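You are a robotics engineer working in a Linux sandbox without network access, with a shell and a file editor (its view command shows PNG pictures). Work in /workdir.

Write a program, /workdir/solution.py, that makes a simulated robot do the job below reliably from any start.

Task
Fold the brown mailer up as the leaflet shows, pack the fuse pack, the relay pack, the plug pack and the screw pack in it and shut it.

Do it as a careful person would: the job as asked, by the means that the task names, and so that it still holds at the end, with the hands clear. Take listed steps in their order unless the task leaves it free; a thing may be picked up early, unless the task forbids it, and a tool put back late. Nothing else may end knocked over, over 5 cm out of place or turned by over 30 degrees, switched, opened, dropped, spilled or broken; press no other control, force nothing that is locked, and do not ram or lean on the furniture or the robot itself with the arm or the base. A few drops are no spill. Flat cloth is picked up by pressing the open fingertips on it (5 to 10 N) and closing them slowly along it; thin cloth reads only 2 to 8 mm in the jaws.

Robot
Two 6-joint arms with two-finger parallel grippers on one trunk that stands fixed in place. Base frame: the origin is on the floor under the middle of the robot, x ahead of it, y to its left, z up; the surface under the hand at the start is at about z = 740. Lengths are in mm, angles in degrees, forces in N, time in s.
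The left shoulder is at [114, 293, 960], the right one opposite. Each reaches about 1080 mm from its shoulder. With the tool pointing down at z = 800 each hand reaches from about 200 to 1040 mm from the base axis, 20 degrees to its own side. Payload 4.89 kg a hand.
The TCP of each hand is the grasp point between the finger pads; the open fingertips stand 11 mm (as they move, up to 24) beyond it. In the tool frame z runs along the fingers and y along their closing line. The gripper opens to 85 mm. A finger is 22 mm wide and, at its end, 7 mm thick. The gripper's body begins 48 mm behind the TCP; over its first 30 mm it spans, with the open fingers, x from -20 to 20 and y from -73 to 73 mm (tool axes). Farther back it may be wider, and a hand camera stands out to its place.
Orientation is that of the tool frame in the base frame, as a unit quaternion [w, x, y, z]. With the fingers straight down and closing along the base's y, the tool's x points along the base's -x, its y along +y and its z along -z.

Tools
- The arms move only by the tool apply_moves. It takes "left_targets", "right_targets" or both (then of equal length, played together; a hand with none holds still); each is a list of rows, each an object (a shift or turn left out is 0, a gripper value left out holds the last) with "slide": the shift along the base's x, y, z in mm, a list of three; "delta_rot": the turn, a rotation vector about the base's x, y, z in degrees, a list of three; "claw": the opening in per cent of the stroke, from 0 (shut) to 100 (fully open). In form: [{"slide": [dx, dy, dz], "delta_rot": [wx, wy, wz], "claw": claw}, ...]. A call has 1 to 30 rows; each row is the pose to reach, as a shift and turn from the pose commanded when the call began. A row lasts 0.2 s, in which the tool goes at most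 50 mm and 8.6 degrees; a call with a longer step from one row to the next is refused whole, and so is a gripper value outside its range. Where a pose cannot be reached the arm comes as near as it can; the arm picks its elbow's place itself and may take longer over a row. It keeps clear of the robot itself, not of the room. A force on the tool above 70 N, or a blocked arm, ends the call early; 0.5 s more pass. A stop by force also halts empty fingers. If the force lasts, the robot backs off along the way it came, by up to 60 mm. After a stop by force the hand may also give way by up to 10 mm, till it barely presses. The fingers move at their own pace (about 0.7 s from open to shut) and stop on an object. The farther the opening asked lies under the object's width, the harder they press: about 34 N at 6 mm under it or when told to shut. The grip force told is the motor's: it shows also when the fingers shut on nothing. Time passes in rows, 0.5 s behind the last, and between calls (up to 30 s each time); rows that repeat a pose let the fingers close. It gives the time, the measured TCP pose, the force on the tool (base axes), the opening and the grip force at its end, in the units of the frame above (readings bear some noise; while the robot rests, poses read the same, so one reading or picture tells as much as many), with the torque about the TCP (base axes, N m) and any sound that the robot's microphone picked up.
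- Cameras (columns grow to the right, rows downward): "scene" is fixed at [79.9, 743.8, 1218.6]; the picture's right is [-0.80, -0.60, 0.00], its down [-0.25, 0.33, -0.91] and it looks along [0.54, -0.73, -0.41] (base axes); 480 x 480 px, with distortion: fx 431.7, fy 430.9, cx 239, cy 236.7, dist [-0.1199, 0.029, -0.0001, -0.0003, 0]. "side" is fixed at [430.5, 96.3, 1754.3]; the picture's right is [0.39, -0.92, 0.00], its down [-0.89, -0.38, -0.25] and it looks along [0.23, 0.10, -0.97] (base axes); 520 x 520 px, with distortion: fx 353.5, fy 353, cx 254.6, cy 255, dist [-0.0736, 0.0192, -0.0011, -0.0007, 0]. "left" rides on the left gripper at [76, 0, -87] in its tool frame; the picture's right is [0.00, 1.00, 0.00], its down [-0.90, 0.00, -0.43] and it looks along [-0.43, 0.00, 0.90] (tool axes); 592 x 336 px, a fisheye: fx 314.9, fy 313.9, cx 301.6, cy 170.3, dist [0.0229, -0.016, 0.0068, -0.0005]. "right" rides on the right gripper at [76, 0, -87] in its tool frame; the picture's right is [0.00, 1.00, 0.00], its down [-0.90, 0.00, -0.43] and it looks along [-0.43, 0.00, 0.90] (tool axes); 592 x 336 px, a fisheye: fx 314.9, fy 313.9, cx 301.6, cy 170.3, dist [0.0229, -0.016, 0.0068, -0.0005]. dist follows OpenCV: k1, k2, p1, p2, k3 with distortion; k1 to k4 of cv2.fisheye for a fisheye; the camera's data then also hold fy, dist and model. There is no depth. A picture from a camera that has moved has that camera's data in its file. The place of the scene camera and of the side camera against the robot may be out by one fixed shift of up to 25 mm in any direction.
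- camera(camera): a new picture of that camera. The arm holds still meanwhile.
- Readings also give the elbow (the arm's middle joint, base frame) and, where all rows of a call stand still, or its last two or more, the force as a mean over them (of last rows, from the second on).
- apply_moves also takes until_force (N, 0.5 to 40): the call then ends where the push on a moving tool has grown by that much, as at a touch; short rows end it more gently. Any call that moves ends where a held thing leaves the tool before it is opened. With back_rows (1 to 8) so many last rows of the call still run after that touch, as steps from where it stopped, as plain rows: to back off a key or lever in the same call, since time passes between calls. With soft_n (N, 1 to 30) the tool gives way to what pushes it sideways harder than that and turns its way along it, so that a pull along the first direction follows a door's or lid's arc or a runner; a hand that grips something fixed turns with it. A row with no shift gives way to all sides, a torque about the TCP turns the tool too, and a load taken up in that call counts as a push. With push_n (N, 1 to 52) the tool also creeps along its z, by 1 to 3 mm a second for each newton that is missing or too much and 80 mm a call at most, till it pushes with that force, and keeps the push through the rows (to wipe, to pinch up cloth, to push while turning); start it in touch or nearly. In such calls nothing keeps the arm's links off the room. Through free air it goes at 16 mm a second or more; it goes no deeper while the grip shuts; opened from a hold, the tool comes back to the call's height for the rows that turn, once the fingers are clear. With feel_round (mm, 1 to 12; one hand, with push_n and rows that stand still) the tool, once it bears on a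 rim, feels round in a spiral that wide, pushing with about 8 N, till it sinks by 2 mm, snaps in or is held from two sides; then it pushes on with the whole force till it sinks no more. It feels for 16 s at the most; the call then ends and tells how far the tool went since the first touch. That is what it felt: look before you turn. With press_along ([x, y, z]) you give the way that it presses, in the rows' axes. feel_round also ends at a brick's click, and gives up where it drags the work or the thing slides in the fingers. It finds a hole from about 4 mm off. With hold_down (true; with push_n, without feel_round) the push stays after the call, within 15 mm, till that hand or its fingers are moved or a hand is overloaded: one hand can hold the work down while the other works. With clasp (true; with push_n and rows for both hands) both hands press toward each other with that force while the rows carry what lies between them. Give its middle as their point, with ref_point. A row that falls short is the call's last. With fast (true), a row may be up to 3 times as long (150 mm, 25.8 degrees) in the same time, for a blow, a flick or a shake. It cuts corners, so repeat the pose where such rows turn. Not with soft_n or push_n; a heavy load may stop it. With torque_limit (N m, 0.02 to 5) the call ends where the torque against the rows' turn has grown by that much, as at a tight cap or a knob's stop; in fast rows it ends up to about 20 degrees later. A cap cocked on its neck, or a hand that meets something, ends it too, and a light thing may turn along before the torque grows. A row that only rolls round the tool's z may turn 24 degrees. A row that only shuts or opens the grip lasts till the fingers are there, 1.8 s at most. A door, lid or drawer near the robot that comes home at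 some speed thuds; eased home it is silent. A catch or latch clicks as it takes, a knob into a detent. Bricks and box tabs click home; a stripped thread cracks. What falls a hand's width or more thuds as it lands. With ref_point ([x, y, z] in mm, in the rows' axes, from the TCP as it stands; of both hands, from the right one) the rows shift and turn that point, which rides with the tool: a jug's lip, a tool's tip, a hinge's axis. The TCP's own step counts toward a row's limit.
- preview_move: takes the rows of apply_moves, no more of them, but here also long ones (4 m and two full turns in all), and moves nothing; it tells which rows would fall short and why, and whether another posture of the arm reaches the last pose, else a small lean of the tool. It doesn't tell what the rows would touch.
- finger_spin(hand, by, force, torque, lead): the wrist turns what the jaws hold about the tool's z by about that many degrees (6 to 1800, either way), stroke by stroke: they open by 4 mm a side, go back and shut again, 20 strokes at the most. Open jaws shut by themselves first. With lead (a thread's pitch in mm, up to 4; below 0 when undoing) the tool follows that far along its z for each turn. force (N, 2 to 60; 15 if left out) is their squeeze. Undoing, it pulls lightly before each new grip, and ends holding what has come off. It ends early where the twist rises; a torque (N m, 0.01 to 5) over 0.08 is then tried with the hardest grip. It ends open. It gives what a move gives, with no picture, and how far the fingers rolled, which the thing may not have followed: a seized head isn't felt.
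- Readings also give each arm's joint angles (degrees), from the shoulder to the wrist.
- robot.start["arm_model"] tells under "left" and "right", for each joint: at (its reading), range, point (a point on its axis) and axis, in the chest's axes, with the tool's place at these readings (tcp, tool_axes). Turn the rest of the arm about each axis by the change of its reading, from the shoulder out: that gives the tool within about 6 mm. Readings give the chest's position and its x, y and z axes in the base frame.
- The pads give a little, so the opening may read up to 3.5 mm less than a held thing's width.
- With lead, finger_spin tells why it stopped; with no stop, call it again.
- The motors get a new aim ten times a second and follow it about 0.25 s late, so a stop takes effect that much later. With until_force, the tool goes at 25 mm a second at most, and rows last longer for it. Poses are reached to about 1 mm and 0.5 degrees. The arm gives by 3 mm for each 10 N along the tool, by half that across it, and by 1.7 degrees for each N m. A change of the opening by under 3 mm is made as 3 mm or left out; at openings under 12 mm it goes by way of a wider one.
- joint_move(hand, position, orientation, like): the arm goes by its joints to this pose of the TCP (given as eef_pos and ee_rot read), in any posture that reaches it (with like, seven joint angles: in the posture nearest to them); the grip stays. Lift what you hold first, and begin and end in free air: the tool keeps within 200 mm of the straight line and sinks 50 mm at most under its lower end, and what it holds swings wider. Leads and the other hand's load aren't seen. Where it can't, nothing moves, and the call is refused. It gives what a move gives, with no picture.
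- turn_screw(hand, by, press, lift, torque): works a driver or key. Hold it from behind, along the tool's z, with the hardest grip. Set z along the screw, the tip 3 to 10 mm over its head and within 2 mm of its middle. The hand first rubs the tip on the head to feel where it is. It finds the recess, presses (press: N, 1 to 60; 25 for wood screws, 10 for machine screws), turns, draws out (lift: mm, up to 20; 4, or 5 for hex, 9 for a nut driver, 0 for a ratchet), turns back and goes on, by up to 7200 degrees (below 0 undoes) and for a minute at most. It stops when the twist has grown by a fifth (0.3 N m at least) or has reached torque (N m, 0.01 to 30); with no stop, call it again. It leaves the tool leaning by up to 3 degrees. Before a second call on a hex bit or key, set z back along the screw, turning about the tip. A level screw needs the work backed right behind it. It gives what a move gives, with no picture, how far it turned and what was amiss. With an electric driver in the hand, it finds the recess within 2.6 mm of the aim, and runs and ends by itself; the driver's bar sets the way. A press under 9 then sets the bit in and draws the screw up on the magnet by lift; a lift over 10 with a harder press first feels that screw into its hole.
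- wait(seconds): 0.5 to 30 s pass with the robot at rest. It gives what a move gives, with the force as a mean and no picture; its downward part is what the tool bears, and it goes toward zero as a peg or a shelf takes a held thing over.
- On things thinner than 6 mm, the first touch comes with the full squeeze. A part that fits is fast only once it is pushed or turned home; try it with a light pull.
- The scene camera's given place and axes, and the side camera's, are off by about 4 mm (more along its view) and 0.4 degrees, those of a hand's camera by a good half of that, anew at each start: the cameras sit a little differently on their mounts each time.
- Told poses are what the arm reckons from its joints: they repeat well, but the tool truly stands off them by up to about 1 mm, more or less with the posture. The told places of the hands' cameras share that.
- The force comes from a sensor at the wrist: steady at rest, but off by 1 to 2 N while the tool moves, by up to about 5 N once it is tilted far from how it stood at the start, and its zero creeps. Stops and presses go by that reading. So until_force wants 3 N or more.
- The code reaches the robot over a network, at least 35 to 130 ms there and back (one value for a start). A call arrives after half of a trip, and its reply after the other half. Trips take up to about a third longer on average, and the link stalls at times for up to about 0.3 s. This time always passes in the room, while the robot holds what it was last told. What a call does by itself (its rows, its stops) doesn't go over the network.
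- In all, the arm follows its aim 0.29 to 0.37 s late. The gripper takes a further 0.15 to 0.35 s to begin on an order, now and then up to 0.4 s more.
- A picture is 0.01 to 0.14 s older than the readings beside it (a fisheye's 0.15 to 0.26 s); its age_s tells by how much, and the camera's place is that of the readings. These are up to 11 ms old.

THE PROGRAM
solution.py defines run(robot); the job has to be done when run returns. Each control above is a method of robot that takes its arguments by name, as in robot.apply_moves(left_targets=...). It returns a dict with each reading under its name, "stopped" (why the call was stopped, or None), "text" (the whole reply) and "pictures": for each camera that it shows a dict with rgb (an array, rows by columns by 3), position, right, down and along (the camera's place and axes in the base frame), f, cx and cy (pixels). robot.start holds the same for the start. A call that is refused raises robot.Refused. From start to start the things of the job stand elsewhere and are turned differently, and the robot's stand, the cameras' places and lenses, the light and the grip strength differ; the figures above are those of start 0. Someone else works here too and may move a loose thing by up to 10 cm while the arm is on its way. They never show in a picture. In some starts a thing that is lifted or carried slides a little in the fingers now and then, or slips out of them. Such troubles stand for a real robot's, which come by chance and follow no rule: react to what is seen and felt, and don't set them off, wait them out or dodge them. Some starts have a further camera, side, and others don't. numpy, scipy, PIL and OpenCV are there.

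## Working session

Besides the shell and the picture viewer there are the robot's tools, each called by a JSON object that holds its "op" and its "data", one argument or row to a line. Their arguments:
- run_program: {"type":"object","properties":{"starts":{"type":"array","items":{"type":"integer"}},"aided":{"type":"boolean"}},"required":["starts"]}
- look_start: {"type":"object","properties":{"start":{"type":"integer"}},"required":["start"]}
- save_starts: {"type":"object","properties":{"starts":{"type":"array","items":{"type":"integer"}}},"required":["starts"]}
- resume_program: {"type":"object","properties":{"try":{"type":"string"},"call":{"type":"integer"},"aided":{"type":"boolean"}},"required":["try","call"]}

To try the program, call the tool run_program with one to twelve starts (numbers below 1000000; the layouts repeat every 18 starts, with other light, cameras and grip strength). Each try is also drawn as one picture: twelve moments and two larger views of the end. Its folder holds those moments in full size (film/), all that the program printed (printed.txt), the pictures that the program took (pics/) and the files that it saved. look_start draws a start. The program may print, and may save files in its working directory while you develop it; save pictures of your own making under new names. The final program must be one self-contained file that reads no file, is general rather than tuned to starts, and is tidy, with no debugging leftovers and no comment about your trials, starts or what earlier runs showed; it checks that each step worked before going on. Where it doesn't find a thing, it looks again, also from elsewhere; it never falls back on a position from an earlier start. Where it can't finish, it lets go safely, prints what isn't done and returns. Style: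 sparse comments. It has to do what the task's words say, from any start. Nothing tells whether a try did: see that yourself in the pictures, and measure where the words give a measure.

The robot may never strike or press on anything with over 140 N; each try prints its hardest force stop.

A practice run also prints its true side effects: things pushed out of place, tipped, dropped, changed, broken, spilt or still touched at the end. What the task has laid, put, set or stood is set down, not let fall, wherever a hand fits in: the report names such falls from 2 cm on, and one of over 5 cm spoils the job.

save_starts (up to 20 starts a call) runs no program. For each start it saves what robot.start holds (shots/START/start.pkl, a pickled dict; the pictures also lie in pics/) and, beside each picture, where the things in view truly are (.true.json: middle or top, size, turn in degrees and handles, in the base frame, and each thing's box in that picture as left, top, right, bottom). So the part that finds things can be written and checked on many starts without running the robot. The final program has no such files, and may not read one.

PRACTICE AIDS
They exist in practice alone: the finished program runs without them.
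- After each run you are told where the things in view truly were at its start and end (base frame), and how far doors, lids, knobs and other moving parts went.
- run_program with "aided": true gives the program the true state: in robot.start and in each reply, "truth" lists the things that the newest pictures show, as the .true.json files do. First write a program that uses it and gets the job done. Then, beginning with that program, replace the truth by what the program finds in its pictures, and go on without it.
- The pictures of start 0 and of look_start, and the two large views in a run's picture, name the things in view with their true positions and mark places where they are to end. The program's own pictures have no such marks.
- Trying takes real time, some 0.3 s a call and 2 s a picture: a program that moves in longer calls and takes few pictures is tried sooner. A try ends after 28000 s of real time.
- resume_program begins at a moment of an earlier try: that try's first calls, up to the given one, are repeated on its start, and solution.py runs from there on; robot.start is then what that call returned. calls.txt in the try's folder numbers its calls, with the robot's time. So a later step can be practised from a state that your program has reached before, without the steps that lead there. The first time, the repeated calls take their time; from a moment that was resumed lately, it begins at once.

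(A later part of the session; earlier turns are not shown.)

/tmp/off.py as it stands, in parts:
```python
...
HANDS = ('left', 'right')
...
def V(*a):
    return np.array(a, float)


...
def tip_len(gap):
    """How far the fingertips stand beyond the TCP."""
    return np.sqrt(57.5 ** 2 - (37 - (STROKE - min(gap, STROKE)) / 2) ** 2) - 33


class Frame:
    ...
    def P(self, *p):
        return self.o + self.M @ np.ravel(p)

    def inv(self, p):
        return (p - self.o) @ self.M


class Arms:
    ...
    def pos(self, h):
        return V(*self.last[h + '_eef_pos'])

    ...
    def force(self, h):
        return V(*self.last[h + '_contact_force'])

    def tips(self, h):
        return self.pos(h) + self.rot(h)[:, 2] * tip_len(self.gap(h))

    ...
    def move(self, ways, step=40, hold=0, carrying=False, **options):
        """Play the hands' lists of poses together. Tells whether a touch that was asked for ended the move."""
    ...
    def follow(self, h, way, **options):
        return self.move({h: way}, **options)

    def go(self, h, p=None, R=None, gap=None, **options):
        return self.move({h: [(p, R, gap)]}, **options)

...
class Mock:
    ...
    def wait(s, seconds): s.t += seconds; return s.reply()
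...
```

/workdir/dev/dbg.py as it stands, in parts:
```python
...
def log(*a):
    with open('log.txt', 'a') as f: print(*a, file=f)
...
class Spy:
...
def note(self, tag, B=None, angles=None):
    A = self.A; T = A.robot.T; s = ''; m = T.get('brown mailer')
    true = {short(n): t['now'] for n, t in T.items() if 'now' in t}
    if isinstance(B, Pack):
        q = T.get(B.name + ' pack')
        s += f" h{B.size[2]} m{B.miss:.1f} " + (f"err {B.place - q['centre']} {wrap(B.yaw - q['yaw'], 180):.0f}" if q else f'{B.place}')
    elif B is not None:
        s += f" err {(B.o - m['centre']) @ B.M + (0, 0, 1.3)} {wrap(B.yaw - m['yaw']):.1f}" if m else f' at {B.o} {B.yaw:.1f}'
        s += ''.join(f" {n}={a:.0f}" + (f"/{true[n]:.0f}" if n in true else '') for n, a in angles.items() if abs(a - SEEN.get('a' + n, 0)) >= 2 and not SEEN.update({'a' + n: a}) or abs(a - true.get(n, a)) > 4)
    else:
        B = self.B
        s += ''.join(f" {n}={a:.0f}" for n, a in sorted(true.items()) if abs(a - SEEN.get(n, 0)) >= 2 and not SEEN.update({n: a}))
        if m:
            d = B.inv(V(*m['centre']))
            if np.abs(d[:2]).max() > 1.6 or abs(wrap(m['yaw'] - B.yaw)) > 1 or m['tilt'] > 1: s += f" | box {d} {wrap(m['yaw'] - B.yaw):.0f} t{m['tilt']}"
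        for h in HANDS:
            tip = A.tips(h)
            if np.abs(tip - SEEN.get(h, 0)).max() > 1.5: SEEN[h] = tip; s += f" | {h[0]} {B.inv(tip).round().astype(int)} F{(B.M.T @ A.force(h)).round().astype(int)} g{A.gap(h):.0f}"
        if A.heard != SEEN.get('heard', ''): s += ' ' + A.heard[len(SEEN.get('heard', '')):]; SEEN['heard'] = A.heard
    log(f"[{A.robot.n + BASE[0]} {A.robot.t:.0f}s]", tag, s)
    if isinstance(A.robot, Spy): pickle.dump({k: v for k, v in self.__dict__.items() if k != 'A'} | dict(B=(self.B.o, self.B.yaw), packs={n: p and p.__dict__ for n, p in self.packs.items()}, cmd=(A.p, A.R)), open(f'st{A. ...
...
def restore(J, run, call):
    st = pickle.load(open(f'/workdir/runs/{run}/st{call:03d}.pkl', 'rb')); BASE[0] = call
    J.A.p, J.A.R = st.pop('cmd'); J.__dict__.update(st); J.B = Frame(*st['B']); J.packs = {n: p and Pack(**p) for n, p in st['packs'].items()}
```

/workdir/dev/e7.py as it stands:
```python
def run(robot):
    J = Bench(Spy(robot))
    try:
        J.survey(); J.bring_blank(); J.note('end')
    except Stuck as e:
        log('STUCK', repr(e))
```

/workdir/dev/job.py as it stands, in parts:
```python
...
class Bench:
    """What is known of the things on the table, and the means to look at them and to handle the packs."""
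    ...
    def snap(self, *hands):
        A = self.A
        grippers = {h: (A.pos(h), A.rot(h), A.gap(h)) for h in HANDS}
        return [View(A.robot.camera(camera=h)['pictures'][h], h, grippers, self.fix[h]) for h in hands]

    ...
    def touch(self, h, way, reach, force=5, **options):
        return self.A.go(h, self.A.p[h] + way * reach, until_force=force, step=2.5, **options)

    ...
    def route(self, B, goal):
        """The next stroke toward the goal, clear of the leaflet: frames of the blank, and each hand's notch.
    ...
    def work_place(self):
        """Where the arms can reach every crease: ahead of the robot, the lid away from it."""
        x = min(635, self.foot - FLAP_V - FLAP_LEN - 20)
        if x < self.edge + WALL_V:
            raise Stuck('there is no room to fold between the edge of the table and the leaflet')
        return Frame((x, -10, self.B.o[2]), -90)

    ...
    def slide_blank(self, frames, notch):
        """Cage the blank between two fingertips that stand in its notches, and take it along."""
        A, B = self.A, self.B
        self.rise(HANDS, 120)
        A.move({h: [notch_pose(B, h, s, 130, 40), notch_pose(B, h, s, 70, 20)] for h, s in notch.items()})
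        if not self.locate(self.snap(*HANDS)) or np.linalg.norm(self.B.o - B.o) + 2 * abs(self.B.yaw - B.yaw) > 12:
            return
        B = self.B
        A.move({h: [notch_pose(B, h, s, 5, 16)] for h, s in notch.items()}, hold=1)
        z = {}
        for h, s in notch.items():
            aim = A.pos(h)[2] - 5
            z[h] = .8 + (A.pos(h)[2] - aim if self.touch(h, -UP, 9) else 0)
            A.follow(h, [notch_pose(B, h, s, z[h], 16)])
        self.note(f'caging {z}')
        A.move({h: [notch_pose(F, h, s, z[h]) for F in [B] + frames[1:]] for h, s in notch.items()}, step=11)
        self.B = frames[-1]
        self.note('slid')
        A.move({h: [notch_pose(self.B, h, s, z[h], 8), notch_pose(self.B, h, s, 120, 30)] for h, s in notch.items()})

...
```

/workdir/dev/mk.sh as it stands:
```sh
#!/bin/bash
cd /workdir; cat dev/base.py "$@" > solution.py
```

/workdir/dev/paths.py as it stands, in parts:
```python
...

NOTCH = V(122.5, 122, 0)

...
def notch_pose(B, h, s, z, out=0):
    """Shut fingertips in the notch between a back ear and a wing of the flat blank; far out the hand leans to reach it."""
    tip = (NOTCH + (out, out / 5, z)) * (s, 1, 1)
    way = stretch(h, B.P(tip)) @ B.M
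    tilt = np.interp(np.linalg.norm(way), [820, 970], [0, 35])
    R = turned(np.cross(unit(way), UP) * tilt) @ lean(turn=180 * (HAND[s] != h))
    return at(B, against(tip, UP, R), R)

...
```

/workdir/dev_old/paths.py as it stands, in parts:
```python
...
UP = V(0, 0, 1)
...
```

```bash
cd /workdir; dev/L | cut -c1-190
```

```text
== /workdir/runs/038_start17
[9 10s] fit search=True share 0.97 spread 0.4  err [-0.3 -0.6  0.3] -0.2
[9 10s] limits 484 968  | l [ -1  62 303] F[0 0 0] g85 | r [   0 -325  303] F[0 0 0] g85
[11 17s] table 739.6  | l [ 0 60  3] F[0 0 1] g0
[15 23s] screw at 120  h17 m1.5 err [-1.3 -0.2  0.1] 1
[17 24s] screw at 34  h17 m0.5 err [-1.3 -0.7  0.1] 0
[20 29s] grasped  | l [-136  198  216] F[0 0 0] g0 | r [ 108 -328    4] F[1 0 1] g34
[24 37s] parked  | r [  99 -501   99] F[ 0  0 -1] g50
[26 40s] plug at 120  h17 m0.7 err [ 0.2 -0.7  0.1] -1
[28 41s] plug at 34  h17 m0.6 err [ 0.1 -0.2  0.1] -0
[31 46s] grasped  | r [ -21 -324    4] F[0 0 0] g38
[35 54s] parked  | r [ -61 -482  101] F[0 0 0] g54
[38 58s] fit search=False share 0.66 spread 0.7  err [ 1.5 -0.7 -1.1] -0.1
[43 64s] caging {'left': np.float64(-6.816769371198461e-14), 'right': np.float64(1.0000000000000455)}  | l [139 125   0] F[-1  0  0] g0 | r [-139  125    2] F[0 1 0] g0
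[45 72s] slid  | box [ 7.  59.   2.4] -5 t0 | l [123 122   3] F[0 3 6] g0 | r [-123  122    3] F[0 3 6] g0
[51 80s] fit search=False share 0.04 spread 2.7  err [ -3.9 -54.   -1.1] 5.8
[51 80s] fit search=True share 1.00 spread 0.4  err [ 0.8 -1.1 -1.1] -0.1
[54 84s] fit search=False share 0.92 spread 0.3  err [ 0.2 -1.8 -1.1] 0.1
[59 90s] caging {'left': np.float64(0.700000000000091), 'right': np.float64(0.1999999999999773)}  | box [-0.2  1.8  2.4] -0 t0 | l [-138  125    1] F[-1  1  0] g0 | r [139 125   4] F[0 0 0] 
[61 101s] slid  | box [ 44.  -13.    2.4] 14 t0 | l [-122  122    3] F[-1 -3  6] g0 | r [124 123   3] F[0 3 7] g0
[67 107s] fit search=False share 0.08 spread 2.7  err [-42.9  15.3  -1.1] -14.3
[67 107s] fit search=True share 0.98 spread 0.3  err [ 0.1  0.8 -1.1] -0.4
[70 110s] fit search=False share 0.87 spread 0.4  err [ 1.4 -1.5 -1.1] -0.1
[75 116s] caging {'left': np.float64(0.30000000000000004), 'right': np.float64(0.4000000000000228)}  | l [-139  126    0] F[ 0 -1  0] g0 | r [139 125   1] F[-1  1  0] g0
[76 120s] slid  | box [ 20.  -10.    2.4] 5 t0 | l [-123  123    2] F[ 0 -2  5] g0 | r [123 123   3] F[0 2 4] g0
[82 126s] fit search=False share 0.97 spread 0.3  err [ 1.2  0.3 -1.1] 0.5
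[85 129s] fit search=False share 0.88 spread 0.4  err [ 1.7 -0.8 -1.1] 0.7
[90 135s] caging {'left': np.float64(0.4000000000000228), 'right': np.float64(0.10000000000006826)}  | box [-1.7  0.8  2.4] -1 t0 | l [-138  125    1] F[0 0 0] g0 | r [139 125   0] F[0 0 1] 
[91 138s] slid  | box [10.  -5.   2.4] 3 t0 | l [-122  122    2] F[-1 -2  4] g0 | r [123 122   0] F[-1  1  0] g0
[97 145s] fit search=False share 0.98 spread 0.3  err [ 1.   0.  -1.1] 0.2
[106 154s] fit search=False share 0.98 spread 0.2  err [ 0.9 -0.9 -1.1] -0.1
[106 154s] end  | l [-151   48  203] F[0 0 0] g85 | r [136  33 202] F[0 1 0] g85
== /workdir/runs/038_start2
[9 9s] fit search=True share 1.00 spread 0.4  err [-0.7 -0.1  0.3] 0.4
[9 9s] limits 536 928  | l [ 64  27 304] F[0 0 0] g85 | r [-304  -90  303] F[0 0 0] g85
[11 17s] table 740.4  | l [ 0 60  3] F[0 0 1] g0
[15 23s] screw at 120  h17 m0.7 err [-0.7  0.8  0.9] 0
[17 24s] screw at 34  h17 m0.8 err [-1.7 -0.6  0.9] 0
[20 29s] grasped  | l [153 196 216] F[0 0 0] g0 | r [-387 -211    3] F[0 0 1] g34
[24 38s] parked  | r [-445 -230   99] F[0 0 0] g50
[26 40s] relay at 120  h17 m0.7 err [0.3 0.1 0.9] -0
[28 42s] relay at 34  h17 m0.5 err [-1.5  0.3  0.9] -1
[31 47s] grasped  | l [ 179 -134    4] F[-1  0  0] g36
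[35 54s] parked  | l [310 -32 100] F[ 0 -1 -1] g52
[37 57s] plug at 120  h17 m0.8 err [0.2 2.2 0.9] 1
[39 58s] plug at 34  h17 m0.9 err [-0.3  1.8  0.9] 0
[42 63s] grasped  | r [-288  -35    4] F[0 0 0] g38
[46 71s] parked  | r [-488  -95   99] F[0 0 0] g54
[49 74s] fit search=False share 0.83 spread 0.6  err [ 0.8  0.4 -0.3] 0.3
[54 81s] caging {'left': np.float64(-0.19999999999999996), 'right': np.float64(0.30000000000000004)}  | l [139 125  -1] F[0 0 0] g0 | r [-139  125    0] F[0 0 0] g0
[56 92s] slid  | box [115.    6.    1.6] 42 t0 | l [122 123   3] F[-3  3  7] g0 | r [-123  122    1] F[0 0 0] g0
[62 100s] fit search=False share 0.09 spread 2.3  err [-106.6  -22.2   -0.3] -44.6
[62 100s] fit search=True share 0.99 spread 0.4  err [ 0.3  0.3 -0.3] 0.0
[65 102s] fit search=False share 0.94 spread 0.5  err [ 0.2  0.2 -0.3] 0.0
[70 109s] caging {'left': np.float64(0.6000000000000683), 'right': np.float64(0.09999999999995457)}  | l [138 125   1] F[0 0 0] g0 | r [-138  125    0] F[0 0 0] g0
[72 117s] slid  | box [ 90.  -28.    1.6] 30 t0 | l [123 122   3] F[-1  1  2] g0 | r [-123  122    0] F[0 0 0] g0
[78 125s] fit search=False share 0.03 spread 4.6  err [-86.2  21.5  -0.3] -29.4
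[78 125s] fit search=True share 0.98 spread 0.4  err [-0.1  0.6 -0.3] 0.2
[80 127s] plug at 120  h17 m0.8 err [-0.4  0.6  0.9] -0
[82 129s] plug at 34  h17 m0.8 err [-0.7  1.2  0.9] -0
[85 134s] grasped  | l [ 67 330 248] F[0 0 0] g85 | r [-211 -119    4] F[0 0 1] g38
[89 141s] parked  | r [-234 -154  100] F[0 0 0] g54
[92 144s] fit search=False share 0.94 spread 0.5  err [ 0.2 -0.1 -0.3] 0.4
[97 150s] caging {'left': np.float64(0.5000000000000455), 'right': np.float64(0.10000000000006826)}  | l [139 125   3] F[0 0 0] g0 | r [-138  125    0] F[0 0 0] g0
[98 156s] slid  | box [ 53.  -17.    1.6] 16 t0 | l [123 121   4] F[-2  1  3] g0 | r [-123  122    2] F[ 0 -3  7] g0
[104 164s] fit search=False share 0.09 spread 2.3  err [-54.3  12.6  -0.3] -18.0
[104 164s] fit search=True share 0.88 spread 0.4  err [ 2.1  1.2 -0.3] -0.2
[107 168s] fit search=False share 0.94 spread 0.5  err [ 0.8 -0.1 -0.3] -0.3
[112 174s] caging {'left': np.float64(-6.816769371198461e-14), 'right': np.float64(-0.3000000000000227)}  | l [138 125   3] F[0 0 0] g0 | r [-139  125   -1] F[0 0 1] g0
[113 178s] slid  | box [29.  -5.   0.6] 7 t0 | l [122 122   3] F[-2  2  5] g0 | r [-123  122   -1] F[0 0 0] g0
[119 186s] fit search=False share 0.98 spread 0.4  err [ 0.1  0.2 -0.3] 0.4
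[122 190s] fit search=False share 0.94 spread 0.5  err [ 0.6 -0.5 -0.3] 0.4
[127 196s] caging {'left': np.float64(-0.7), 'right': np.float64(-0.19999999999999996)}  | l [138 125   2] F[1 0 0] g0 | r [-138  125    0] F[0 0 0] g0
[128 199s] slid  | box [17.  -4.   1.6] 5 t0 | l [121 122   2] F[0 1 3] g0 | r [-123  122    2] F[-1 -2  6] g0
[134 207s] fit search=False share 0.98 spread 0.4  err [ 1.   0.  -0.3] 0.3
[137 210s] fit search=False share 0.90 spread 0.6  err [ 1.2 -0.7 -0.3] 0.2
[142 217s] caging {'left': np.float64(-0.19999999999999996), 'right': np.float64(0.1999999999999773)}  | l [139 126   2] F[ 0 -1  0] g0 | r [-139  125    0] F[1 0 0] g0
[143 220s] slid  | box [10.  -4.   0.6] 3 t0 | l [122 123   1] F[0 0 0] g0 | r [-123  122    2] F[-1 -2  5] g0
[149 228s] fit search=False share 0.98 spread 0.4  err [-0.2  0.1 -0.3] 0.3
[152 232s] fit search=False share 0.85 spread 0.4  err [-0.9 -0.9 -0.3] 0.3
[157 238s] caging {'left': np.float64(0.6999999999999773), 'right': np.float64(-0.9999999999999545)}  | l [-138  125    0] F[0 0 0] g0 | r [139 126   1] F[1 0 1] g0
[159 248s] slid  | box [ 50.  -30.    1.6] 19 t0 | l [-123  122    2] F[-1 -3  7] g0 | r [122 122  -1] F[0 1 0] g0
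[165 255s] fit search=False share 0.07 spread 2.0  err [-53.2  25.5  -0.3] -18.1
[165 255s] fit search=True share 0.98 spread 0.4  err [ 0.   0.5 -0.3] 0.4
[168 257s] fit search=False share 0.86 spread 0.4  err [-0.7 -0.6 -0.3] 0.3
[173 264s] caging {'left': np.float64(0.3999999999999091), 'right': np.float64(-0.19999999999999996)}  | l [-139  126    1] F[0 0 0] g0 | r [138 125  -1] F[0 1 1] g0
[174 268s] slid  | box [ 17.  -11.    1.6] 8 t0 | l [-123  122    3] F[ 0 -3  6] g0 | r [123 122   2] F[0 2 4] g0
[180 274s] fit search=False share 1.00 spread 0.3  err [-0.2  1.  -0.3] 0.2
STUCK Stuck('the blank could not be brought before the robot')
```

```bash
cd /workdir; sed -n 54,62p runs/038_start17/calls.txt | cut -c1-400; cat > dev/e8.py <<'E'
def run(robot):
    J = Bench(Spy(robot)); A = J.A; restore(J, '038_start17', 54); B = J.B
    notch = dict(left=-1, right=1)
    def say(t): log(t, *[f"{h} cmd {A.p[h][2]-B.o[2]-tip_len(0):.1f} tip {B.inv(A.tips(h))} F{A.force(h)}" for h in HANDS], A.last['stopped'])
    A.move({h: [notch_pose(B, h, s, 5, 16)] for h, s in notch.items()}, hold=1); say('over')
    for h, s in notch.items():
        J.touch(h, -UP, 9); say('touch')
        if h == 'left': log(A.last['text'])
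        A.robot.wait(seconds=1); A.go(h, hold=2); say('rest')
        A.follow(h, [notch_pose(B, h, s, .8, 16)]); say('at .8')
        A.go(h, hold=2); say('rest')
    for out in (12, 8, 4, 2, 0):
        A.move({h: [notch_pose(B, h, s, .8, out)] for h, s in notch.items()}, hold=1); say(f'in {out}')
    J.snap(*HANDS); J.note('in')
    for d in (3, 6, 10, 20):
        A.move({h: [notch_pose(Frame(B.P(0, d, 0), B.yaw), h, s, .8)] for h, s in notch.items()}, hold=1); say(f'push {d}'); J.note('')
E
dev/mk.sh dev/model.py dev/paths.py dev/see.py dev/job.py dev/dbg.py dev/e8.py
```

```text
54 84.0 s camera
55 85.3 s apply_moves
56 86.8 s apply_moves
57 87.7 s apply_moves
58 89.5 s apply_moves
59 90.4 s apply_moves
60 97.2 s apply_moves
61 100.7 s apply_moves
62 102.4 s apply_moves
```

{"op": "resume_program", "data": {
  "try": "038_start17",
  "call": 54,
  "aided": true
}}

```text
start 17: the program ran to its end; ended at 109 s after 22 calls; force stops 0; side effects: sk box right dust is still touched; picture: runs/039_start17/film.png
truly, at the start (base frame, mm): brown mailer middle [696.0, 132.0, 741.0], turned 0.0 degrees; fuse pack middle [708.0, 526.0, 748.0], turned 122.0 degrees; brown mailer inside top [696.0, 136.0, 743.0], turned 0.0 degrees; relay pack middle [886.0, 366.0, 748.0], turned 163.0 degrees; plug pack middle [673.0, -192.0, 748.0], turned 179.0 degrees; screw pack middle [803.0, -197.0, 748.0], turned 87.0 degrees; brown mailer tuck flap middle [698.0, 375.0, 741.0], turned to -0.0 degrees (shut 90.0, open 0.0); brown mailer lid middle [697.0, 297.0, 741.0], turned to -0.0 degrees (shut 90.0, open 0.0); brown mailer left lid wing middle [594.0, 298.0, 741.0], turned to 0.0 degrees (shut 90.0, open 0.0); brown mailer back wall middle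 [697.0, 215.0, 741.0], turned to -0.0 degrees (shut 90.0, open 0.0); brown mailer left back ear middle [583.0, 215.0, 741.0], turned to 0.0 degrees (shut 90.0, open 0.0); brown mailer right lid wing middle [801.0, 297.0, 741.0], turned to 0.0 degrees (shut 90.0, open 0.0); brown mailer right back ear middle [810.0, 213.0, 741.0], turned to 0.0 degrees (shut 90.0, open 0.0); brown mailer left outer wall middle [573.0, 132.0, 741.0], turned to -0.0 degrees (shut 90.0, open 0.0); brown mailer left wall top middle [541.0, 133.0, 741.0], turned to 0.0 degrees (shut 90.0, open 0.0); brown mailer left inner wall middle [508.0, 133.0, 741.0], turned to 0.0 degrees (shut 90.0, open 0.0)
truly, at the end (base frame, mm): brown mailer middle [688.0, -69.0, 742.0], turned -7.0 degrees; fuse pack middle [708.0, 526.0, 748.0], turned 122.0 degrees; brown mailer inside top [688.0, -65.0, 743.0], turned -7.0 degrees; relay pack middle [886.0, 366.0, 748.0], turned 163.0 degrees; plug pack middle [634.0, -350.0, 748.0], turned -180.0 degrees; screw pack middle [794.0, -370.0, 748.0], turned 0.0 degrees; brown mailer right lid wing middle [811.0, 83.0, 742.0], turned to -0.0 degrees (shut 90.0, open 0.0); brown mailer left lid wing middle [605.0, 108.0, 742.0], turned to -0.0 degrees (shut 90.0, open 0.0); brown mailer left back ear middle [585.0, 26.0, 742.0], turned to 0.0 degrees (shut 90.0, open 0.0); brown mailer right back ear middle [811.0, -2.0, 742.0], turned to 0.0 degrees (shut 90.0, open 0.0); brown mailer lid middle [708.0, 95.0, 742.0], turned to 0.0 degrees (shut 90.0, open 0.0); brown mailer back wall middle [698.0, 14.0, 742.0], turned to -0.0 degrees (shut 90.0, open 0.0); brown mailer left outer wall middle [566.0, -54.0, 742.0], turned to -0.0 degrees (shut 90.0, open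 0.0); brown mailer left wall top middle [533.0, -50.0, 742.0], turned to 0.4 degrees (shut 90.0, open 0.0); brown mailer right outer wall middle [810.0, -84.0, 742.0], turned to 0.0 degrees (shut 90.0, open 0.0); brown mailer right wall top middle [843.0, -88.0, 742.0], turned to 0.0 degrees (shut 90.0, open 0.0)
truly, parts that move: brown mailer tuck flap turns from 90 (shut) to 0 (open) degrees: -0 at the start, -0 to -0 on the way, -0 at the end; brown mailer lid turns from 90 (shut) to 0 (open) degrees: -0 at the start, -0 to -0 on the way, 0 at the end; brown mailer left lid wing turns from 90 (shut) to 0 (open) degrees: 0 at the start, 0 to 0 on the way, -0 at the end; brown mailer back wall turns from 90 (shut) to 0 (open) degrees: -0 at the start, -0 to -0 on the way, -0 at the end; brown mailer left back ear turns from 90 (shut) to 0 (open) degrees: 0 at the start, 0 to 0 on the way, 0 at the end; brown mailer right lid wing turns from 90 (shut) to 0 (open) degrees: 0 at the start, 0 to 0.1 on the way, -0 at the end; brown mailer right back ear turns from 90 (shut) to 0 (open) degrees: 0 at the start, 0 to 0 on the way, 0 at the end; brown mailer left outer wall turns from 90 (shut) to 0 (open) degrees: -0 at the start, -0 to -0 on the way, -0 at the end
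```

```bash
cd /workdir; dev/L | cut -c1-420
```

```text
== /workdir/runs/039_start17
over left cmd 5.0 tip [-138.7  125.3    5. ] F[-0.5  0.  -0.2] right cmd 7.5 tip [138.5 125.4   8. ] F[ 0.8 -0.6  0.5] None
touch left cmd -0.0 tip [-138.3  125.5    0. ] F[-0.7  0.2  0.1] right cmd 7.5 tip [138.5 125.4   8.3] F[ 0.7 -0.4  0.2] stopped in row 4 (left hand): the force on the tool changed by as much as was asked; the commanded pose now lies on the row's line, as far along as the tool got
t: 86.7
left_eef_pos: [561.1, 62.9, 763.8]
left_ee_rot: [0.001, -0.676, 0.737, 0.004]
left_contact_force: [-0.7, 0.2, 0.1]
left_torque: [-0.04, -0.13, 0.01]
left_finger_gap: 0.0
left_gripper_force: 20.4
left_joint angles: [23.0, 35.8, 0.0, 103.9, 139.3, 90.3, 108.0]
left_elbow: [286.0, 316.0, 1304.9]
right_eef_pos: [829.8, 34.4, 770.7]
right_ee_rot: [0.164, -0.666, 0.727, -0.035]
right_contact_force: [0.7, -0.4, 0.2]
right_torque: [0.03, 0.09, 0.07]
right_finger_gap: 0.0
right_gripper_force: 19.7
right_joint angles: [21.1, 60.9, 0.0, 59.9, 139.8, 86.9, -63.4]
right_elbow: [403.8, -280.2, 1167.0]
left joints allow a turn about the tool's z of: [280.0, -60.0]
chest position: [-0.0, -0.0, 960.2]
chest axes: [[1.0, 0.0, 0.0], [0.0, 1.0, 0.0], [0.0, 0.0, 1.0]]
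stopped in row 4 (left hand): the force on the tool changed by as much as was asked; the commanded pose now lies on the row's line, as far along as the tool got
rest left cmd -0.0 tip [-138.3  125.5    0. ] F[-0.6  0.4 -0.1] right cmd 7.5 tip [138.5 125.5   8.2] F[ 0.4 -0.3  0.5] None
at .8 left cmd 0.8 tip [-138.2  124.6    1.1] F[-0.3  0.1 -0.2] right cmd 7.5 tip [138.5 125.5   8.3] F[ 0.2 -0.1  0.5] None
rest left cmd 0.8 tip [-138.2  124.6    0.9] F[-0.2  0.5 -0.1] right cmd 7.5 tip [138.5 125.5   8.2] F[ 0.6 -0.1  0.5] None
touch left cmd 0.8 tip [-138.2  124.6    0.9] F[-0.1  0.1 -0.7] right cmd 1.6 tip [138.4 125.3   3. ] F[0.2 0.4 1.1] stopped in row 4 (right hand): the force on the tool changed by as much as was asked; the commanded pose now lies on the row's line, as far along as the tool got
rest left cmd 0.8 tip [-138.2  124.6    0.9] F[-0.3  0.4 -0.6] right cmd 1.6 tip [138.4 125.3   3. ] F[0.2 0.  0.4] None
at .8 left cmd 0.8 tip [-138.3  124.6    0.9] F[-0.5  0.3 -0.2] right cmd 3.3 tip [138.5 125.3   4.6] F[0.1 0.2 0.5] None
rest left cmd 0.8 tip [-138.2  124.6    0.9] F[ 0.   0.6 -0.1] right cmd 3.3 tip [138.5 125.3   4.5] F[-0.1  0.2  0. ] None
in 12 left cmd 0.8 tip [-133.9  123.7    0.9] F[-1.  -0.1 -0.6] right cmd 3.2 tip [135.1 124.9   4.4] F[ 0.3 -0.2 -0.1] None
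in 8 left cmd 0.8 tip [-130.1  122.9    0.9] F[-0.8  0.6 -0.4] right cmd 3.2 tip [130.5 123.4   4.9] F[ 0.8 -0.2  0. ] None
in 4 left cmd 0.8 tip [-126.   122.4    0.8] F[-1.1  0.4 -0.4] right cmd 3.1 tip [126.9 123.    4.4] F[ 0.2 -0.4 -0.2] None
in 2 left cmd 0.8 tip [-124.   121.4    0.9] F[-0.6  0.3 -0.4] right cmd 3.1 tip [124.6 122.8   4.7] F[ 0.6  0.5 -0.1] None
in 0 left cmd 0.8 tip [-121.9  120.8    0.9] F[-0.8  0.4 -0.9] right cmd 3.1 tip [122.9 122.6   3.3] F[ 0.2 -0.6  0.4] None
[72 104s] in  | l [-122  121    1] F[-1  0 -1] g0 | r [123 123   3] F[ 0 -1  0] g0
push 3 left cmd 0.8 tip [-122.3  123.8    0.9] F[-0.2  0.3 -0.5] right cmd 3.1 tip [122.9 124.9   3.5] F[ 0.2 -1.   0.2] None
[73 106s]   | l [-122  124    1] F[0 0 0] g0 | r [123 125   3] F[ 0 -1  0] g0
push 6 left cmd 0.8 tip [-121.5  126.8    0.9] F[-0.7 -0.2 -0.1] right cmd 3.1 tip [122.6 127.9   3.5] F[ 0.6 -0.8  0.1] None
[74 107s]   | l [-122  127    1] F[-1  0  0] g0 | r [123 128   3] F[ 1 -1  0] g0
push 10 left cmd 0.8 tip [-122.   130.9    0.8] F[-0.7  0.1 -0.1] right cmd 3.2 tip [122.7 132.1   3.3] F[ 0.5 -0.5  0.2] None
[75 108s]   | box [-0.9  2.1  2.4] -1 t0 | l [-122  131    1] F[-1  0  0] g0 | r [123 132   3] F[1 0 0] g0
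push 20 left cmd 0.8 tip [-121.8  141.4    0.8] F[-0.5  0.4  0. ] right cmd 3.3 tip [122.8 141.8   4.7] F[ 0.2 -0.7  0.1] None
[76 109s]   | box [-0.2  5.2  2.4] -2 t0 | l [-122  141    1] F[-1  0  0] g0 | r [123 142   5] F[ 0 -1  0] g0
```

```bash
cd /workdir; cat > dev/e8.py <<'E'
def run(robot):
    J = Bench(Spy(robot)); A = J.A; restore(J, '038_start17', 54); B = J.B
    notch = dict(left=-1, right=1)
    def say(t): log(t, *[f"{h} tip {J.B.inv(A.tips(h))} F{A.force(h)}" for h in HANDS], A.last['stopped'] is not None)
    A.move({h: [notch_pose(B, h, s, 5, 16)] for h, s in notch.items()}, hold=1); say('over')
    z = {}
    for h, s in notch.items():
        aim = A.pos(h)[2] - 5
        J.touch(h, -UP, 9); z[h] = A.pos(h)[2] - aim - 1.5
    log(z)
    A.move({h: [notch_pose(B, h, s, z[h], 16), notch_pose(B, h, s, z[h], 0)] for h, s in notch.items()}, step=8); say('in')
    J.snap(*HANDS); J.note('in')
    J.foot = 968; frames, _ = J.route(B, J.work_place())
    for k in range(0, len(frames), 4):
        A.move({h: [notch_pose(F, h, s, z[h]) for F in frames[k:k + 4]] for h, s in notch.items()}, step=11); J.B = frames[k:k + 4][-1]; J.note('')
E
dev/mk.sh dev/model.py dev/paths.py dev/see.py dev/job.py dev/dbg.py dev/e8.py
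```

```text
(no output)
```

{"op": "resume_program", "data": {
  "try": "038_start17",
  "call": 54,
  "aided": true
}}

```text
start 17: the program ran to its end; ended at 105 s after 15 calls; force stops 0; side effects: sk box right dust is still touched; sk box left dust is still touched; sk box right back ear is still touched; picture: runs/040_start17/film.png
truly, at the start (base frame, mm): brown mailer middle [696.0, 132.0, 741.0], turned 0.0 degrees; fuse pack middle [708.0, 526.0, 748.0], turned 122.0 degrees; brown mailer inside top [696.0, 136.0, 743.0], turned 0.0 degrees; relay pack middle [886.0, 366.0, 748.0], turned 163.0 degrees; plug pack middle [673.0, -192.0, 748.0], turned 179.0 degrees; screw pack middle [803.0, -197.0, 748.0], turned 87.0 degrees; brown mailer tuck flap middle [698.0, 375.0, 741.0], turned to -0.0 degrees (shut 90.0, open 0.0); brown mailer lid middle [697.0, 297.0, 741.0], turned to -0.0 degrees (shut 90.0, open 0.0); brown mailer left lid wing middle [594.0, 298.0, 741.0], turned to 0.0 degrees (shut 90.0, open 0.0); brown mailer back wall middle [697.0, 215.0, 741.0], turned to -0.0 degrees (shut 90.0, open 0.0); brown mailer left back ear middle [583.0, 215.0, 741.0], turned to 0.0 degrees (shut 90.0, open 0.0); brown mailer right lid wing middle [801.0, 297.0, 741.0], turned to 0.0 degrees (shut 90.0, open 0.0); brown mailer right back ear middle [810.0, 213.0, 741.0], turned to 0.0 degrees (shut 90.0, open 0.0); brown mailer left outer wall middle [573.0, 132.0, 741.0], turned to -0.0 degrees (shut 90.0, open 0.0); brown mailer left wall top middle [541.0, 133.0, 741.0], turned to 0.0 degrees (shut 90.0, open 0.0); brown mailer left inner wall middle [508.0, 133.0, 741.0], turned to 0.0 degrees (shut 90.0, open 0.0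)
truly, at the end (base frame, mm): brown mailer middle [628.0, -34.0, 742.0], turned -84.0 degrees; fuse pack middle [708.0, 526.0, 748.0], turned 122.0 degrees; brown mailer inside top [632.0, -34.0, 743.0], turned -84.0 degrees; relay pack middle [886.0, 366.0, 748.0], turned 163.0 degrees; plug pack middle [634.0, -350.0, 748.0], turned -180.0 degrees; screw pack middle [794.0, -370.0, 748.0], turned 0.0 degrees; brown mailer left lid wing middle [783.0, 86.0, 742.0], turned to -0.2 degrees (shut 90.0, open 0.0); brown mailer right back ear middle [722.0, -139.0, 742.0], turned to 0.1 degrees (shut 90.0, open 0.0); brown mailer right lid wing middle [804.0, -120.0, 742.0], turned to -0.3 degrees (shut 90.0, open 0.0); brown mailer left back ear middle [699.0, 87.0, 742.0], turned to 0.0 degrees (shut 90.0, open 0.0); brown mailer back wall middle [712.0, -26.0, 741.0], turned to -0.0 degrees (shut 90.0, open 0.0); brown mailer lid middle [793.0, -17.0, 742.0], turned to 0.3 degrees (shut 90.0, open 0.0); brown mailer right outer wall middle [641.0, -156.0, 742.0], turned to 0.0 degrees (shut 90.0, open 0.0); brown mailer right wall top middle [644.0, -189.0, 742.0], turned to 0.0 degrees (shut 90.0, open 0.0); brown mailer left outer wall middle [616.0, 88.0, 742.0], turned to 0.0 degrees (shut 90.0, open 0.0); brown mailer right inner wall middle [647.0, -221.0, 742.0], turned to 0.0 degrees (shut 90.0, open 0.0)
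truly, parts that move: brown mailer tuck flap turns from 90 (shut) to 0 (open) degrees: -0 at the start, -0 to -0 on the way, -0 at the end; brown mailer lid turns from 90 (shut) to 0 (open) degrees: -0 at the start, -0 to 0.4 on the way, 0.3 at the end; brown mailer left lid wing turns from 90 (shut) to 0 (open) degrees: 0 at the start, -0.2 to 0 on the way, -0.2 at the end; brown mailer back wall turns from 90 (shut) to 0 (open) degrees: -0 at the start, -0 to -0 on the way, -0 at the end; brown mailer left back ear turns from 90 (shut) to 0 (open) degrees: 0 at the start, 0 to 0 on the way, 0 at the end; brown mailer right lid wing turns from 90 (shut) to 0 (open) degrees: 0 at the start, -0.4 to 0.1 on the way, -0.3 at the end; brown mailer right back ear turns from 90 (shut) to 0 (open) degrees: 0 at the start, 0 to 0.8 on the way, 0.1 at the end; brown mailer left outer wall turns from 90 (shut) to 0 (open) degrees: -0 at the start, -0 to -0 on the way, 0 at the end
```

```bash
cd /workdir; dev/L | cut -c1-200
```

```text
== /workdir/runs/040_start17
over left tip [-138.4  125.5    5. ] F[-0.5  0.  -0.2] right tip [138.4 125.3   8.2] F[ 0.8 -0.6  0.5] False
{'left': np.float64(-1.6999999999999318), 'right': np.float64(-2.0)}
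in left tip [-122.7  121.9   -0.1] F[-1.9  1.3  3. ] right tip [122.7 122.2   2.4] F[1.5 0.3 1.7] False
[60 90s] in  | l [-123  122    0] F[-2  1  3] g0 | r [123 122   2] F[1 0 2] g0
[61 92s]   | box [8.9 1.  2.4] 0 t0 | l [-122  122    0] F[2 0 3] g0 | r [123 122   2] F[4 1 3] g0
[62 93s]   | box [7.5 6.1 2.4] -2 t0 | l [-123  122    0] F[-1  3  4] g0 | r [122 123   2] F[0 3 4] g0
[63 94s]   | box [9.5 4.  2.4] -1 t0 | l [-123  122    0] F[-2 -1  2] g0 | r [122 123   2] F[-2  3  8] g0
[64 96s]   | box [20.8 -5.8  2.4] 4 t0 | l [-123  122    0] F[-1 -2  2] g0 | r [122 123   2] F[-2  2  7] g0
[65 99s]   | box [22.2 -6.6  1.4] 5 t0 | l [-123  122    0] F[-3 -2  4] g0 | r [122 123   2] F[-3  3  8] g0
[66 101s]   | box [22.2 -5.7  2.4] 5 t0 | l [-123  121    0] F[-2 -3  2] g0 | r [122 124   2] F[-2  4 10] g0
[67 102s]   | box [22.8 -6.4  2.4] 6 t0 | l [-123  121    0] F[-1 -3  5] g0 | r [123 124   2] F[-3  5 11] g0
[68 104s]   | box [24.4 -6.8  1.4] 6 t0 | l [-123  122    0] F[-1 -3  2] g0 | r [123 124   2] F[ 0  4 10] g0
[69 105s]   | box [24.  -7.   2.4] 6 t0 | l [-123  121    0] F[-1 -3  3] g0 | r [123 125   2] F[0 4 8] g0
```

```bash
cd /workdir; python3 - <<'E'
p=open('dev/paths.py').read()
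p=p.replace("[820, 970], [0, 35]","[865, 1000], [0, 35]").replace("NOTCH = V(122.5, 122, 0)","NOTCH = V(122, 122, 0)")
open('dev/paths.py','w').write(p)
j=open('dev/job.py').read()
j=j.replace('''            z[h] = .8 + (A.pos(h)[2] - aim if self.touch(h, -UP, 9) else 0)
            A.follow(h, [notch_pose(B, h, s, z[h], 16)])
        self.note(f'caging {z}')
        A.move({h: [notch_pose(F, h, s, z[h]) for F in [B] + frames[1:]] for h, s in notch.items()}, step=11)
''','''            z[h] = (A.pos(h)[2] - aim if self.touch(h, -UP, 9) else 0) - 1.3
        self.note(f'caging {V(*z.values())}')
        A.move({h: [notch_pose(B, h, s, z[h], 16)] + [notch_pose(F, h, s, z[h]) for F in [B] + frames[1:]] for h, s in notch.items()}, step=11)
''').replace("for h, s in notch.items():\n            aim","for h in HANDS:\n            aim")
open('dev/job.py','w').write(j)
E
dev/mk.sh dev/model.py dev/paths.py dev/see.py dev/job.py dev/dbg.py dev/e7.py
```

```text
(no output)
```

{"op": "run_program", "data": {
  "starts": [12,8],
  "aided": true
}}

```text
start 12: the program ran to its end; ended at 112 s after 72 calls; force stops 0; side effects: none; picture: runs/041_start12/film.png
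truly, at the start (base frame, mm): brown mailer middle [821.0, -45.0, 741.0], turned 108.0 degrees; fuse pack middle [706.0, 236.0, 748.0], turned -27.0 degrees; brown mailer inside top [818.0, -46.0, 743.0], turned 108.0 degrees; relay pack middle [686.0, 317.0, 748.0], turned -168.0 degrees; plug pack middle [874.0, -356.0, 748.0], turned 54.0 degrees; screw pack middle [683.0, -304.0, 748.0], turned -148.0 degrees; brown mailer left lid wing middle [696.0, -195.0, 741.0], turned to 0.0 degrees (shut 90.0, open 0.0); brown mailer left back ear middle [778.0, -178.0, 741.0], turned to 0.0 degrees (shut 90.0, open 0.0); brown mailer right inner wall middle [763.0, 134.0, 741.0], turned to 0.0 degrees (shut 90.0, open 0.0); brown mailer left inner wall middle [880.0, -224.0, 741.0], turned to 0.0 degrees (shut 90.0, open 0.0); brown mailer left wall top middle [870.0, -193.0, 741.0], turned to 0.0 degrees (shut 90.0, open 0.0); brown mailer right wall top middle [773.0, 103.0, 741.0], turned to 0.0 degrees (shut 90.0, open 0.0); brown mailer lid middle [664.0, -96.0, 741.0], turned to -0.0 degrees (shut 90.0, open 0.0); brown mailer left outer wall middle [859.0, -162.0, 741.0], turned to -0.0 degrees (shut 90.0, open 0.0); brown mailer tuck flap middle [590.0, -120.0, 741.0], turned to -0.0 degrees (shut 90.0, open 0.0); brown mailer right back ear middle [708.0, 38.0, 741.0], turned to 0.0 degrees (shut 90.0, open 0.0)
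truly, at the end (base frame, mm): brown mailer middle [630.0, 4.0, 742.0], turned -93.0 degrees; fuse pack middle [787.0, 351.0, 748.0], turned 0.0 degrees; brown mailer inside top [634.0, 4.0, 743.0], turned -93.0 degrees; relay pack middle [686.0, 317.0, 748.0], turned -168.0 degrees; plug pack middle [874.0, -356.0, 748.0], turned 54.0 degrees; screw pack middle [686.0, -350.0, 748.0], turned 180.0 degrees; brown mailer left outer wall middle [638.0, 127.0, 742.0], turned to 0.0 degrees (shut 90.0, open 0.0); brown mailer left wall top middle [640.0, 160.0, 742.0], turned to 0.0 degrees (shut 90.0, open 0.0); brown mailer right wall top middle [621.0, -151.0, 742.0], turned to 0.0 degrees (shut 90.0, open 0.0); brown mailer left back ear middle [719.0, 113.0, 742.0], turned to 0.0 degrees (shut 90.0, open 0.0); brown mailer right back ear middle [705.0, -114.0, 742.0], turned to 0.1 degrees (shut 90.0, open 0.0); brown mailer right inner wall middle [619.0, -183.0, 742.0], turned to 0.0 degrees (shut 90.0, open 0.0); brown mailer right outer wall middle [623.0, -118.0, 742.0], turned to 0.0 degrees (shut 90.0, open 0.0); brown mailer left inner wall middle [642.0, 192.0, 742.0], turned to 0.0 degrees (shut 90.0, open 0.0); brown mailer left front ear middle [555.0, 123.0, 742.0], turned to 0.0 degrees (shut 90.0, open 0.0); brown mailer right lid wing middle [790.0, -109.0, 742.0], turned to -0.0 degrees (shut 90.0, open 0.0)
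truly, parts that move: brown mailer left lid wing turns from 90 (shut) to 0 (open) degrees: 0 at the start, 0 to 0 on the way, -0 at the end; brown mailer left back ear turns from 90 (shut) to 0 (open) degrees: 0 at the start, 0 to 0 on the way, 0 at the end; brown mailer right inner wall turns from 90 (shut) to 0 (open) degrees: 0 at the start, 0 to 0 on the way, 0 at the end; brown mailer left inner wall turns from 90 (shut) to 0 (open) degrees: 0 at the start, 0 to 0 on the way, 0 at the end; brown mailer left wall top turns from 90 (shut) to 0 (open) degrees: 0 at the start, 0 to 0 on the way, 0 at the end; brown mailer right wall top turns from 90 (shut) to 0 (open) degrees: 0 at the start, 0 to 0 on the way, 0 at the end; brown mailer lid turns from 90 (shut) to 0 (open) degrees: -0 at the start, -0 to -0 on the way, 0 at the end; brown mailer left outer wall turns from 90 (shut) to 0 (open) degrees: -0 at the start, -0 to -0 on the way, 0 at the end

start 8: the program ran to its end; ended at 87 s after 60 calls; force stops 0; side effects: none; picture: runs/041_start8/film.png
truly, at the start (base frame, mm): brown mailer middle [721.0, -82.0, 741.0], turned -112.0 degrees; fuse pack middle [921.0, 130.0, 748.0], turned 10.0 degrees; brown mailer inside top [725.0, -83.0, 743.0], turned -112.0 degrees; relay pack middle [594.0, 290.0, 748.0], turned 127.0 degrees; plug pack middle [743.0, -308.0, 748.0], turned 120.0 degrees; screw pack middle [684.0, -434.0, 748.0], turned 5.0 degrees; brown mailer right inner wall middle [652.0, -257.0, 741.0], turned to 0.0 degrees (shut 90.0, open 0.0); brown mailer left front ear middle [687.0, 54.0, 741.0], turned to -0.0 degrees (shut 90.0, open 0.0); brown mailer right wall top middle [664.0, -227.0, 741.0], turned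 to 0.0 degrees (shut 90.0, open 0.0); brown mailer right outer wall middle [676.0, -196.0, 741.0], turned to -0.0 degrees (shut 90.0, open 0.0); brown mailer right front ear middle [603.0, -157.0, 741.0], turned to -0.0 degrees (shut 90.0, open 0.0); brown mailer left inner wall middle [791.0, 93.0, 741.0], turned to 0.0 degrees (shut 90.0, open 0.0); brown mailer left wall top middle [779.0, 63.0, 741.0], turned to 0.0 degrees (shut 90.0, open 0.0); brown mailer left outer wall middle [767.0, 33.0, 741.0], turned to -0.0 degrees (shut 90.0, open 0.0); brown mailer right back ear middle [756.0, -218.0, 741.0], turned to 0.0 degrees (shut 90.0, open 0.0); brown mailer front wall middle [644.0, -51.0, 741.0], turned to 0.0 degrees (shut 90.0, open 0.0)
truly, at the end (base frame, mm): brown mailer middle [632.0, -1.0, 742.0], turned -92.0 degrees; fuse pack middle [921.0, 130.0, 748.0], turned 10.0 degrees; brown mailer inside top [636.0, -1.0, 743.0], turned -92.0 degrees; relay pack middle [594.0, 290.0, 748.0], turned 127.0 degrees; plug pack middle [786.0, -370.0, 748.0], turned 180.0 degrees; screw pack middle [684.0, -434.0, 748.0], turned 5.0 degrees; brown mailer left outer wall middle [637.0, 122.0, 742.0], turned to -0.0 degrees (shut 90.0, open 0.0); brown mailer left wall top middle [638.0, 155.0, 742.0], turned to 0.0 degrees (shut 90.0, open 0.0); brown mailer right wall top middle [627.0, -156.0, 742.0], turned to 0.0 degrees (shut 90.0, open 0.0); brown mailer right outer wall middle [628.0, -124.0, 742.0], turned to -0.0 degrees (shut 90.0, open 0.0); brown mailer right inner wall middle [626.0, -189.0, 742.0], turned to 0.0 degrees (shut 90.0, open 0.0); brown mailer right back ear middle [710.0, -117.0, 742.0], turned to 0.0 degrees (shut 90.0, open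 0.0); brown mailer left back ear middle [718.0, 110.0, 742.0], turned to 0.0 degrees (shut 90.0, open 0.0); brown mailer left inner wall middle [639.0, 187.0, 742.0], turned to 0.0 degrees (shut 90.0, open 0.0); brown mailer left front ear middle [554.0, 116.0, 742.0], turned to 0.0 degrees (shut 90.0, open 0.0); brown mailer right front ear middle [546.0, -111.0, 742.0], turned to 0.0 degrees (shut 90.0, open 0.0)
truly, parts that move: brown mailer right inner wall turns from 90 (shut) to 0 (open) degrees: 0 at the start, 0 to 0 on the way, 0 at the end; brown mailer left front ear turns from 90 (shut) to 0 (open) degrees: -0 at the start, -0 to -0 on the way, 0 at the end; brown mailer right wall top turns from 90 (shut) to 0 (open) degrees: 0 at the start, 0 to 0 on the way, 0 at the end; brown mailer right outer wall turns from 90 (shut) to 0 (open) degrees: -0 at the start, -0 to -0 on the way, -0 at the end; brown mailer right front ear turns from 90 (shut) to 0 (open) degrees: -0 at the start, -0 to -0 on the way, 0 at the end; brown mailer left inner wall turns from 90 (shut) to 0 (open) degrees: 0 at the start, 0 to 0 on the way, 0 at the end; brown mailer left wall top turns from 90 (shut) to 0 (open) degrees: 0 at the start, 0 to 0 on the way, 0 at the end; brown mailer left outer wall turns from 90 (shut) to 0 (open) degrees: -0 at the start, -0 to -0 on the way, -0 at the end
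```

```bash
cd /workdir; dev/L | grep -v -e ' at 120' -e grasped -e parked | cut -c1-170
```

```text
== /workdir/runs/041_start12
[9 10s] fit search=True share 0.89 spread 0.4  err [-0.6 -1.   0.3] -0.1
[9 10s] limits 536 1008  | l [266  47 304] F[-1  0  1] g85 | r [-102  166  304] F[-1  0  0] g85
[11 17s] table 740.1  | r [ 0 60  3] F[0 0 2] g0
[17 25s] screw at 34  h17 m0.5 err [-0.4 -0.5  0.6] -0
[28 40s] fuse at 34  h17 m0.4 err [-0.4  1.4  0.6] 1
[38 56s] fit search=False share 0.76 spread 0.7  err [ 0.6 -1.1 -0.6] 0.0
[41 60s] caging [-2. -2.]  | l [138 126  -1] F[0 0 0] g0 | r [-138  125   -1] F[0 0 1] g0
[43 71s] slid  | box [-11.   -4.    0.9] -3 t0 | l [123 122   0] F[ 2 -2  4] g0 | r [-122  122    0] F[2 3 5] g0
[49 78s] fit search=False share 0.70 spread 0.5  err [-0.2 -0.4 -0.6] 0.4
[52 82s] fit search=False share 0.75 spread 0.4  err [ 0.7 -1.1 -0.6] 0.6
[55 87s] caging [-2.3 -2.3]  | l [-137  126    0] F[0 0 1] g0 | r [138 125  -1] F[-1  1  1] g0
[57 96s] slid  | box [-14.   -5.    1.9] -4 t0 | l [-123  123   -1] F[0 4 5] g0 | r [123 121   0] F[ 0 -3  6] g0
[63 103s] fit search=False share 0.83 spread 0.3  err [-0.9  0.8 -0.6] -0.3
[72 112s] fit search=False share 0.94 spread 0.2  err [-0.5 -0.1 -0.6] -0.6
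[72 112s] end  | l [-131   32  202] F[0 1 1] g85 | r [156  51 203] F[1 0 1] g85
== /workdir/runs/041_start8
[9 10s] fit search=True share 1.00 spread 0.3  err [-0.9 -0.8  0.3] 0.2
[9 10s] limits 536 976  | l [-245 -126  303] F[0 0 1] g85 | r [114  19 304] F[0 0 0] g85
[11 17s] table 739.7  | r [ 0 60  3] F[0 0 0] g0
[17 25s] plug at 34  h17 m0.5 err [-1.1  1.4  0.2] -0
[27 40s] fit search=False share 0.78 spread 0.4  err [-0.   0.3 -1. ] -0.0
[30 45s] caging [-1.6 -1.1]  | l [-138  126    3] F[ 0 -1  0] g0 | r [139 125   0] F[0 0 1] g0
[32 53s] slid  | box [-10.    4.    2.3] -4 t0 | l [-122  123    3] F[ 1  4 10] g0 | r [123 122   0] F[1 0 2] g0
[38 60s] fit search=False share 0.89 spread 0.3  err [ 0.7  0.6 -1. ] -0.3
[41 63s] fit search=False share 0.90 spread 0.3  err [ 0.3  0.1 -1. ] -0.3
[44 68s] caging [-1.4 -1.2]  | l [-138  125    0] F[1 0 0] g0 | r [138 125   0] F[0 0 1] g0
[45 71s] slid  | box [-9.  -2.   2.3] -2 t0 | l [-122  123    0] F[0 2 3] g0 | r [122 121   0] F[ 0 -2  2] g0
[51 78s] fit search=False share 0.94 spread 0.3  err [-0.6  0.5 -1. ] -0.2
[60 87s] fit search=False share 0.99 spread 0.2  err [-1.7  0.3 -1. ] -0.4
[60 87s] end  | box [ 1.7 -0.3  2.3] 0 t0 | l [-135   33  203] F[0 0 0] g85 | r [153  44 202] F[0 0 1] g85
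```

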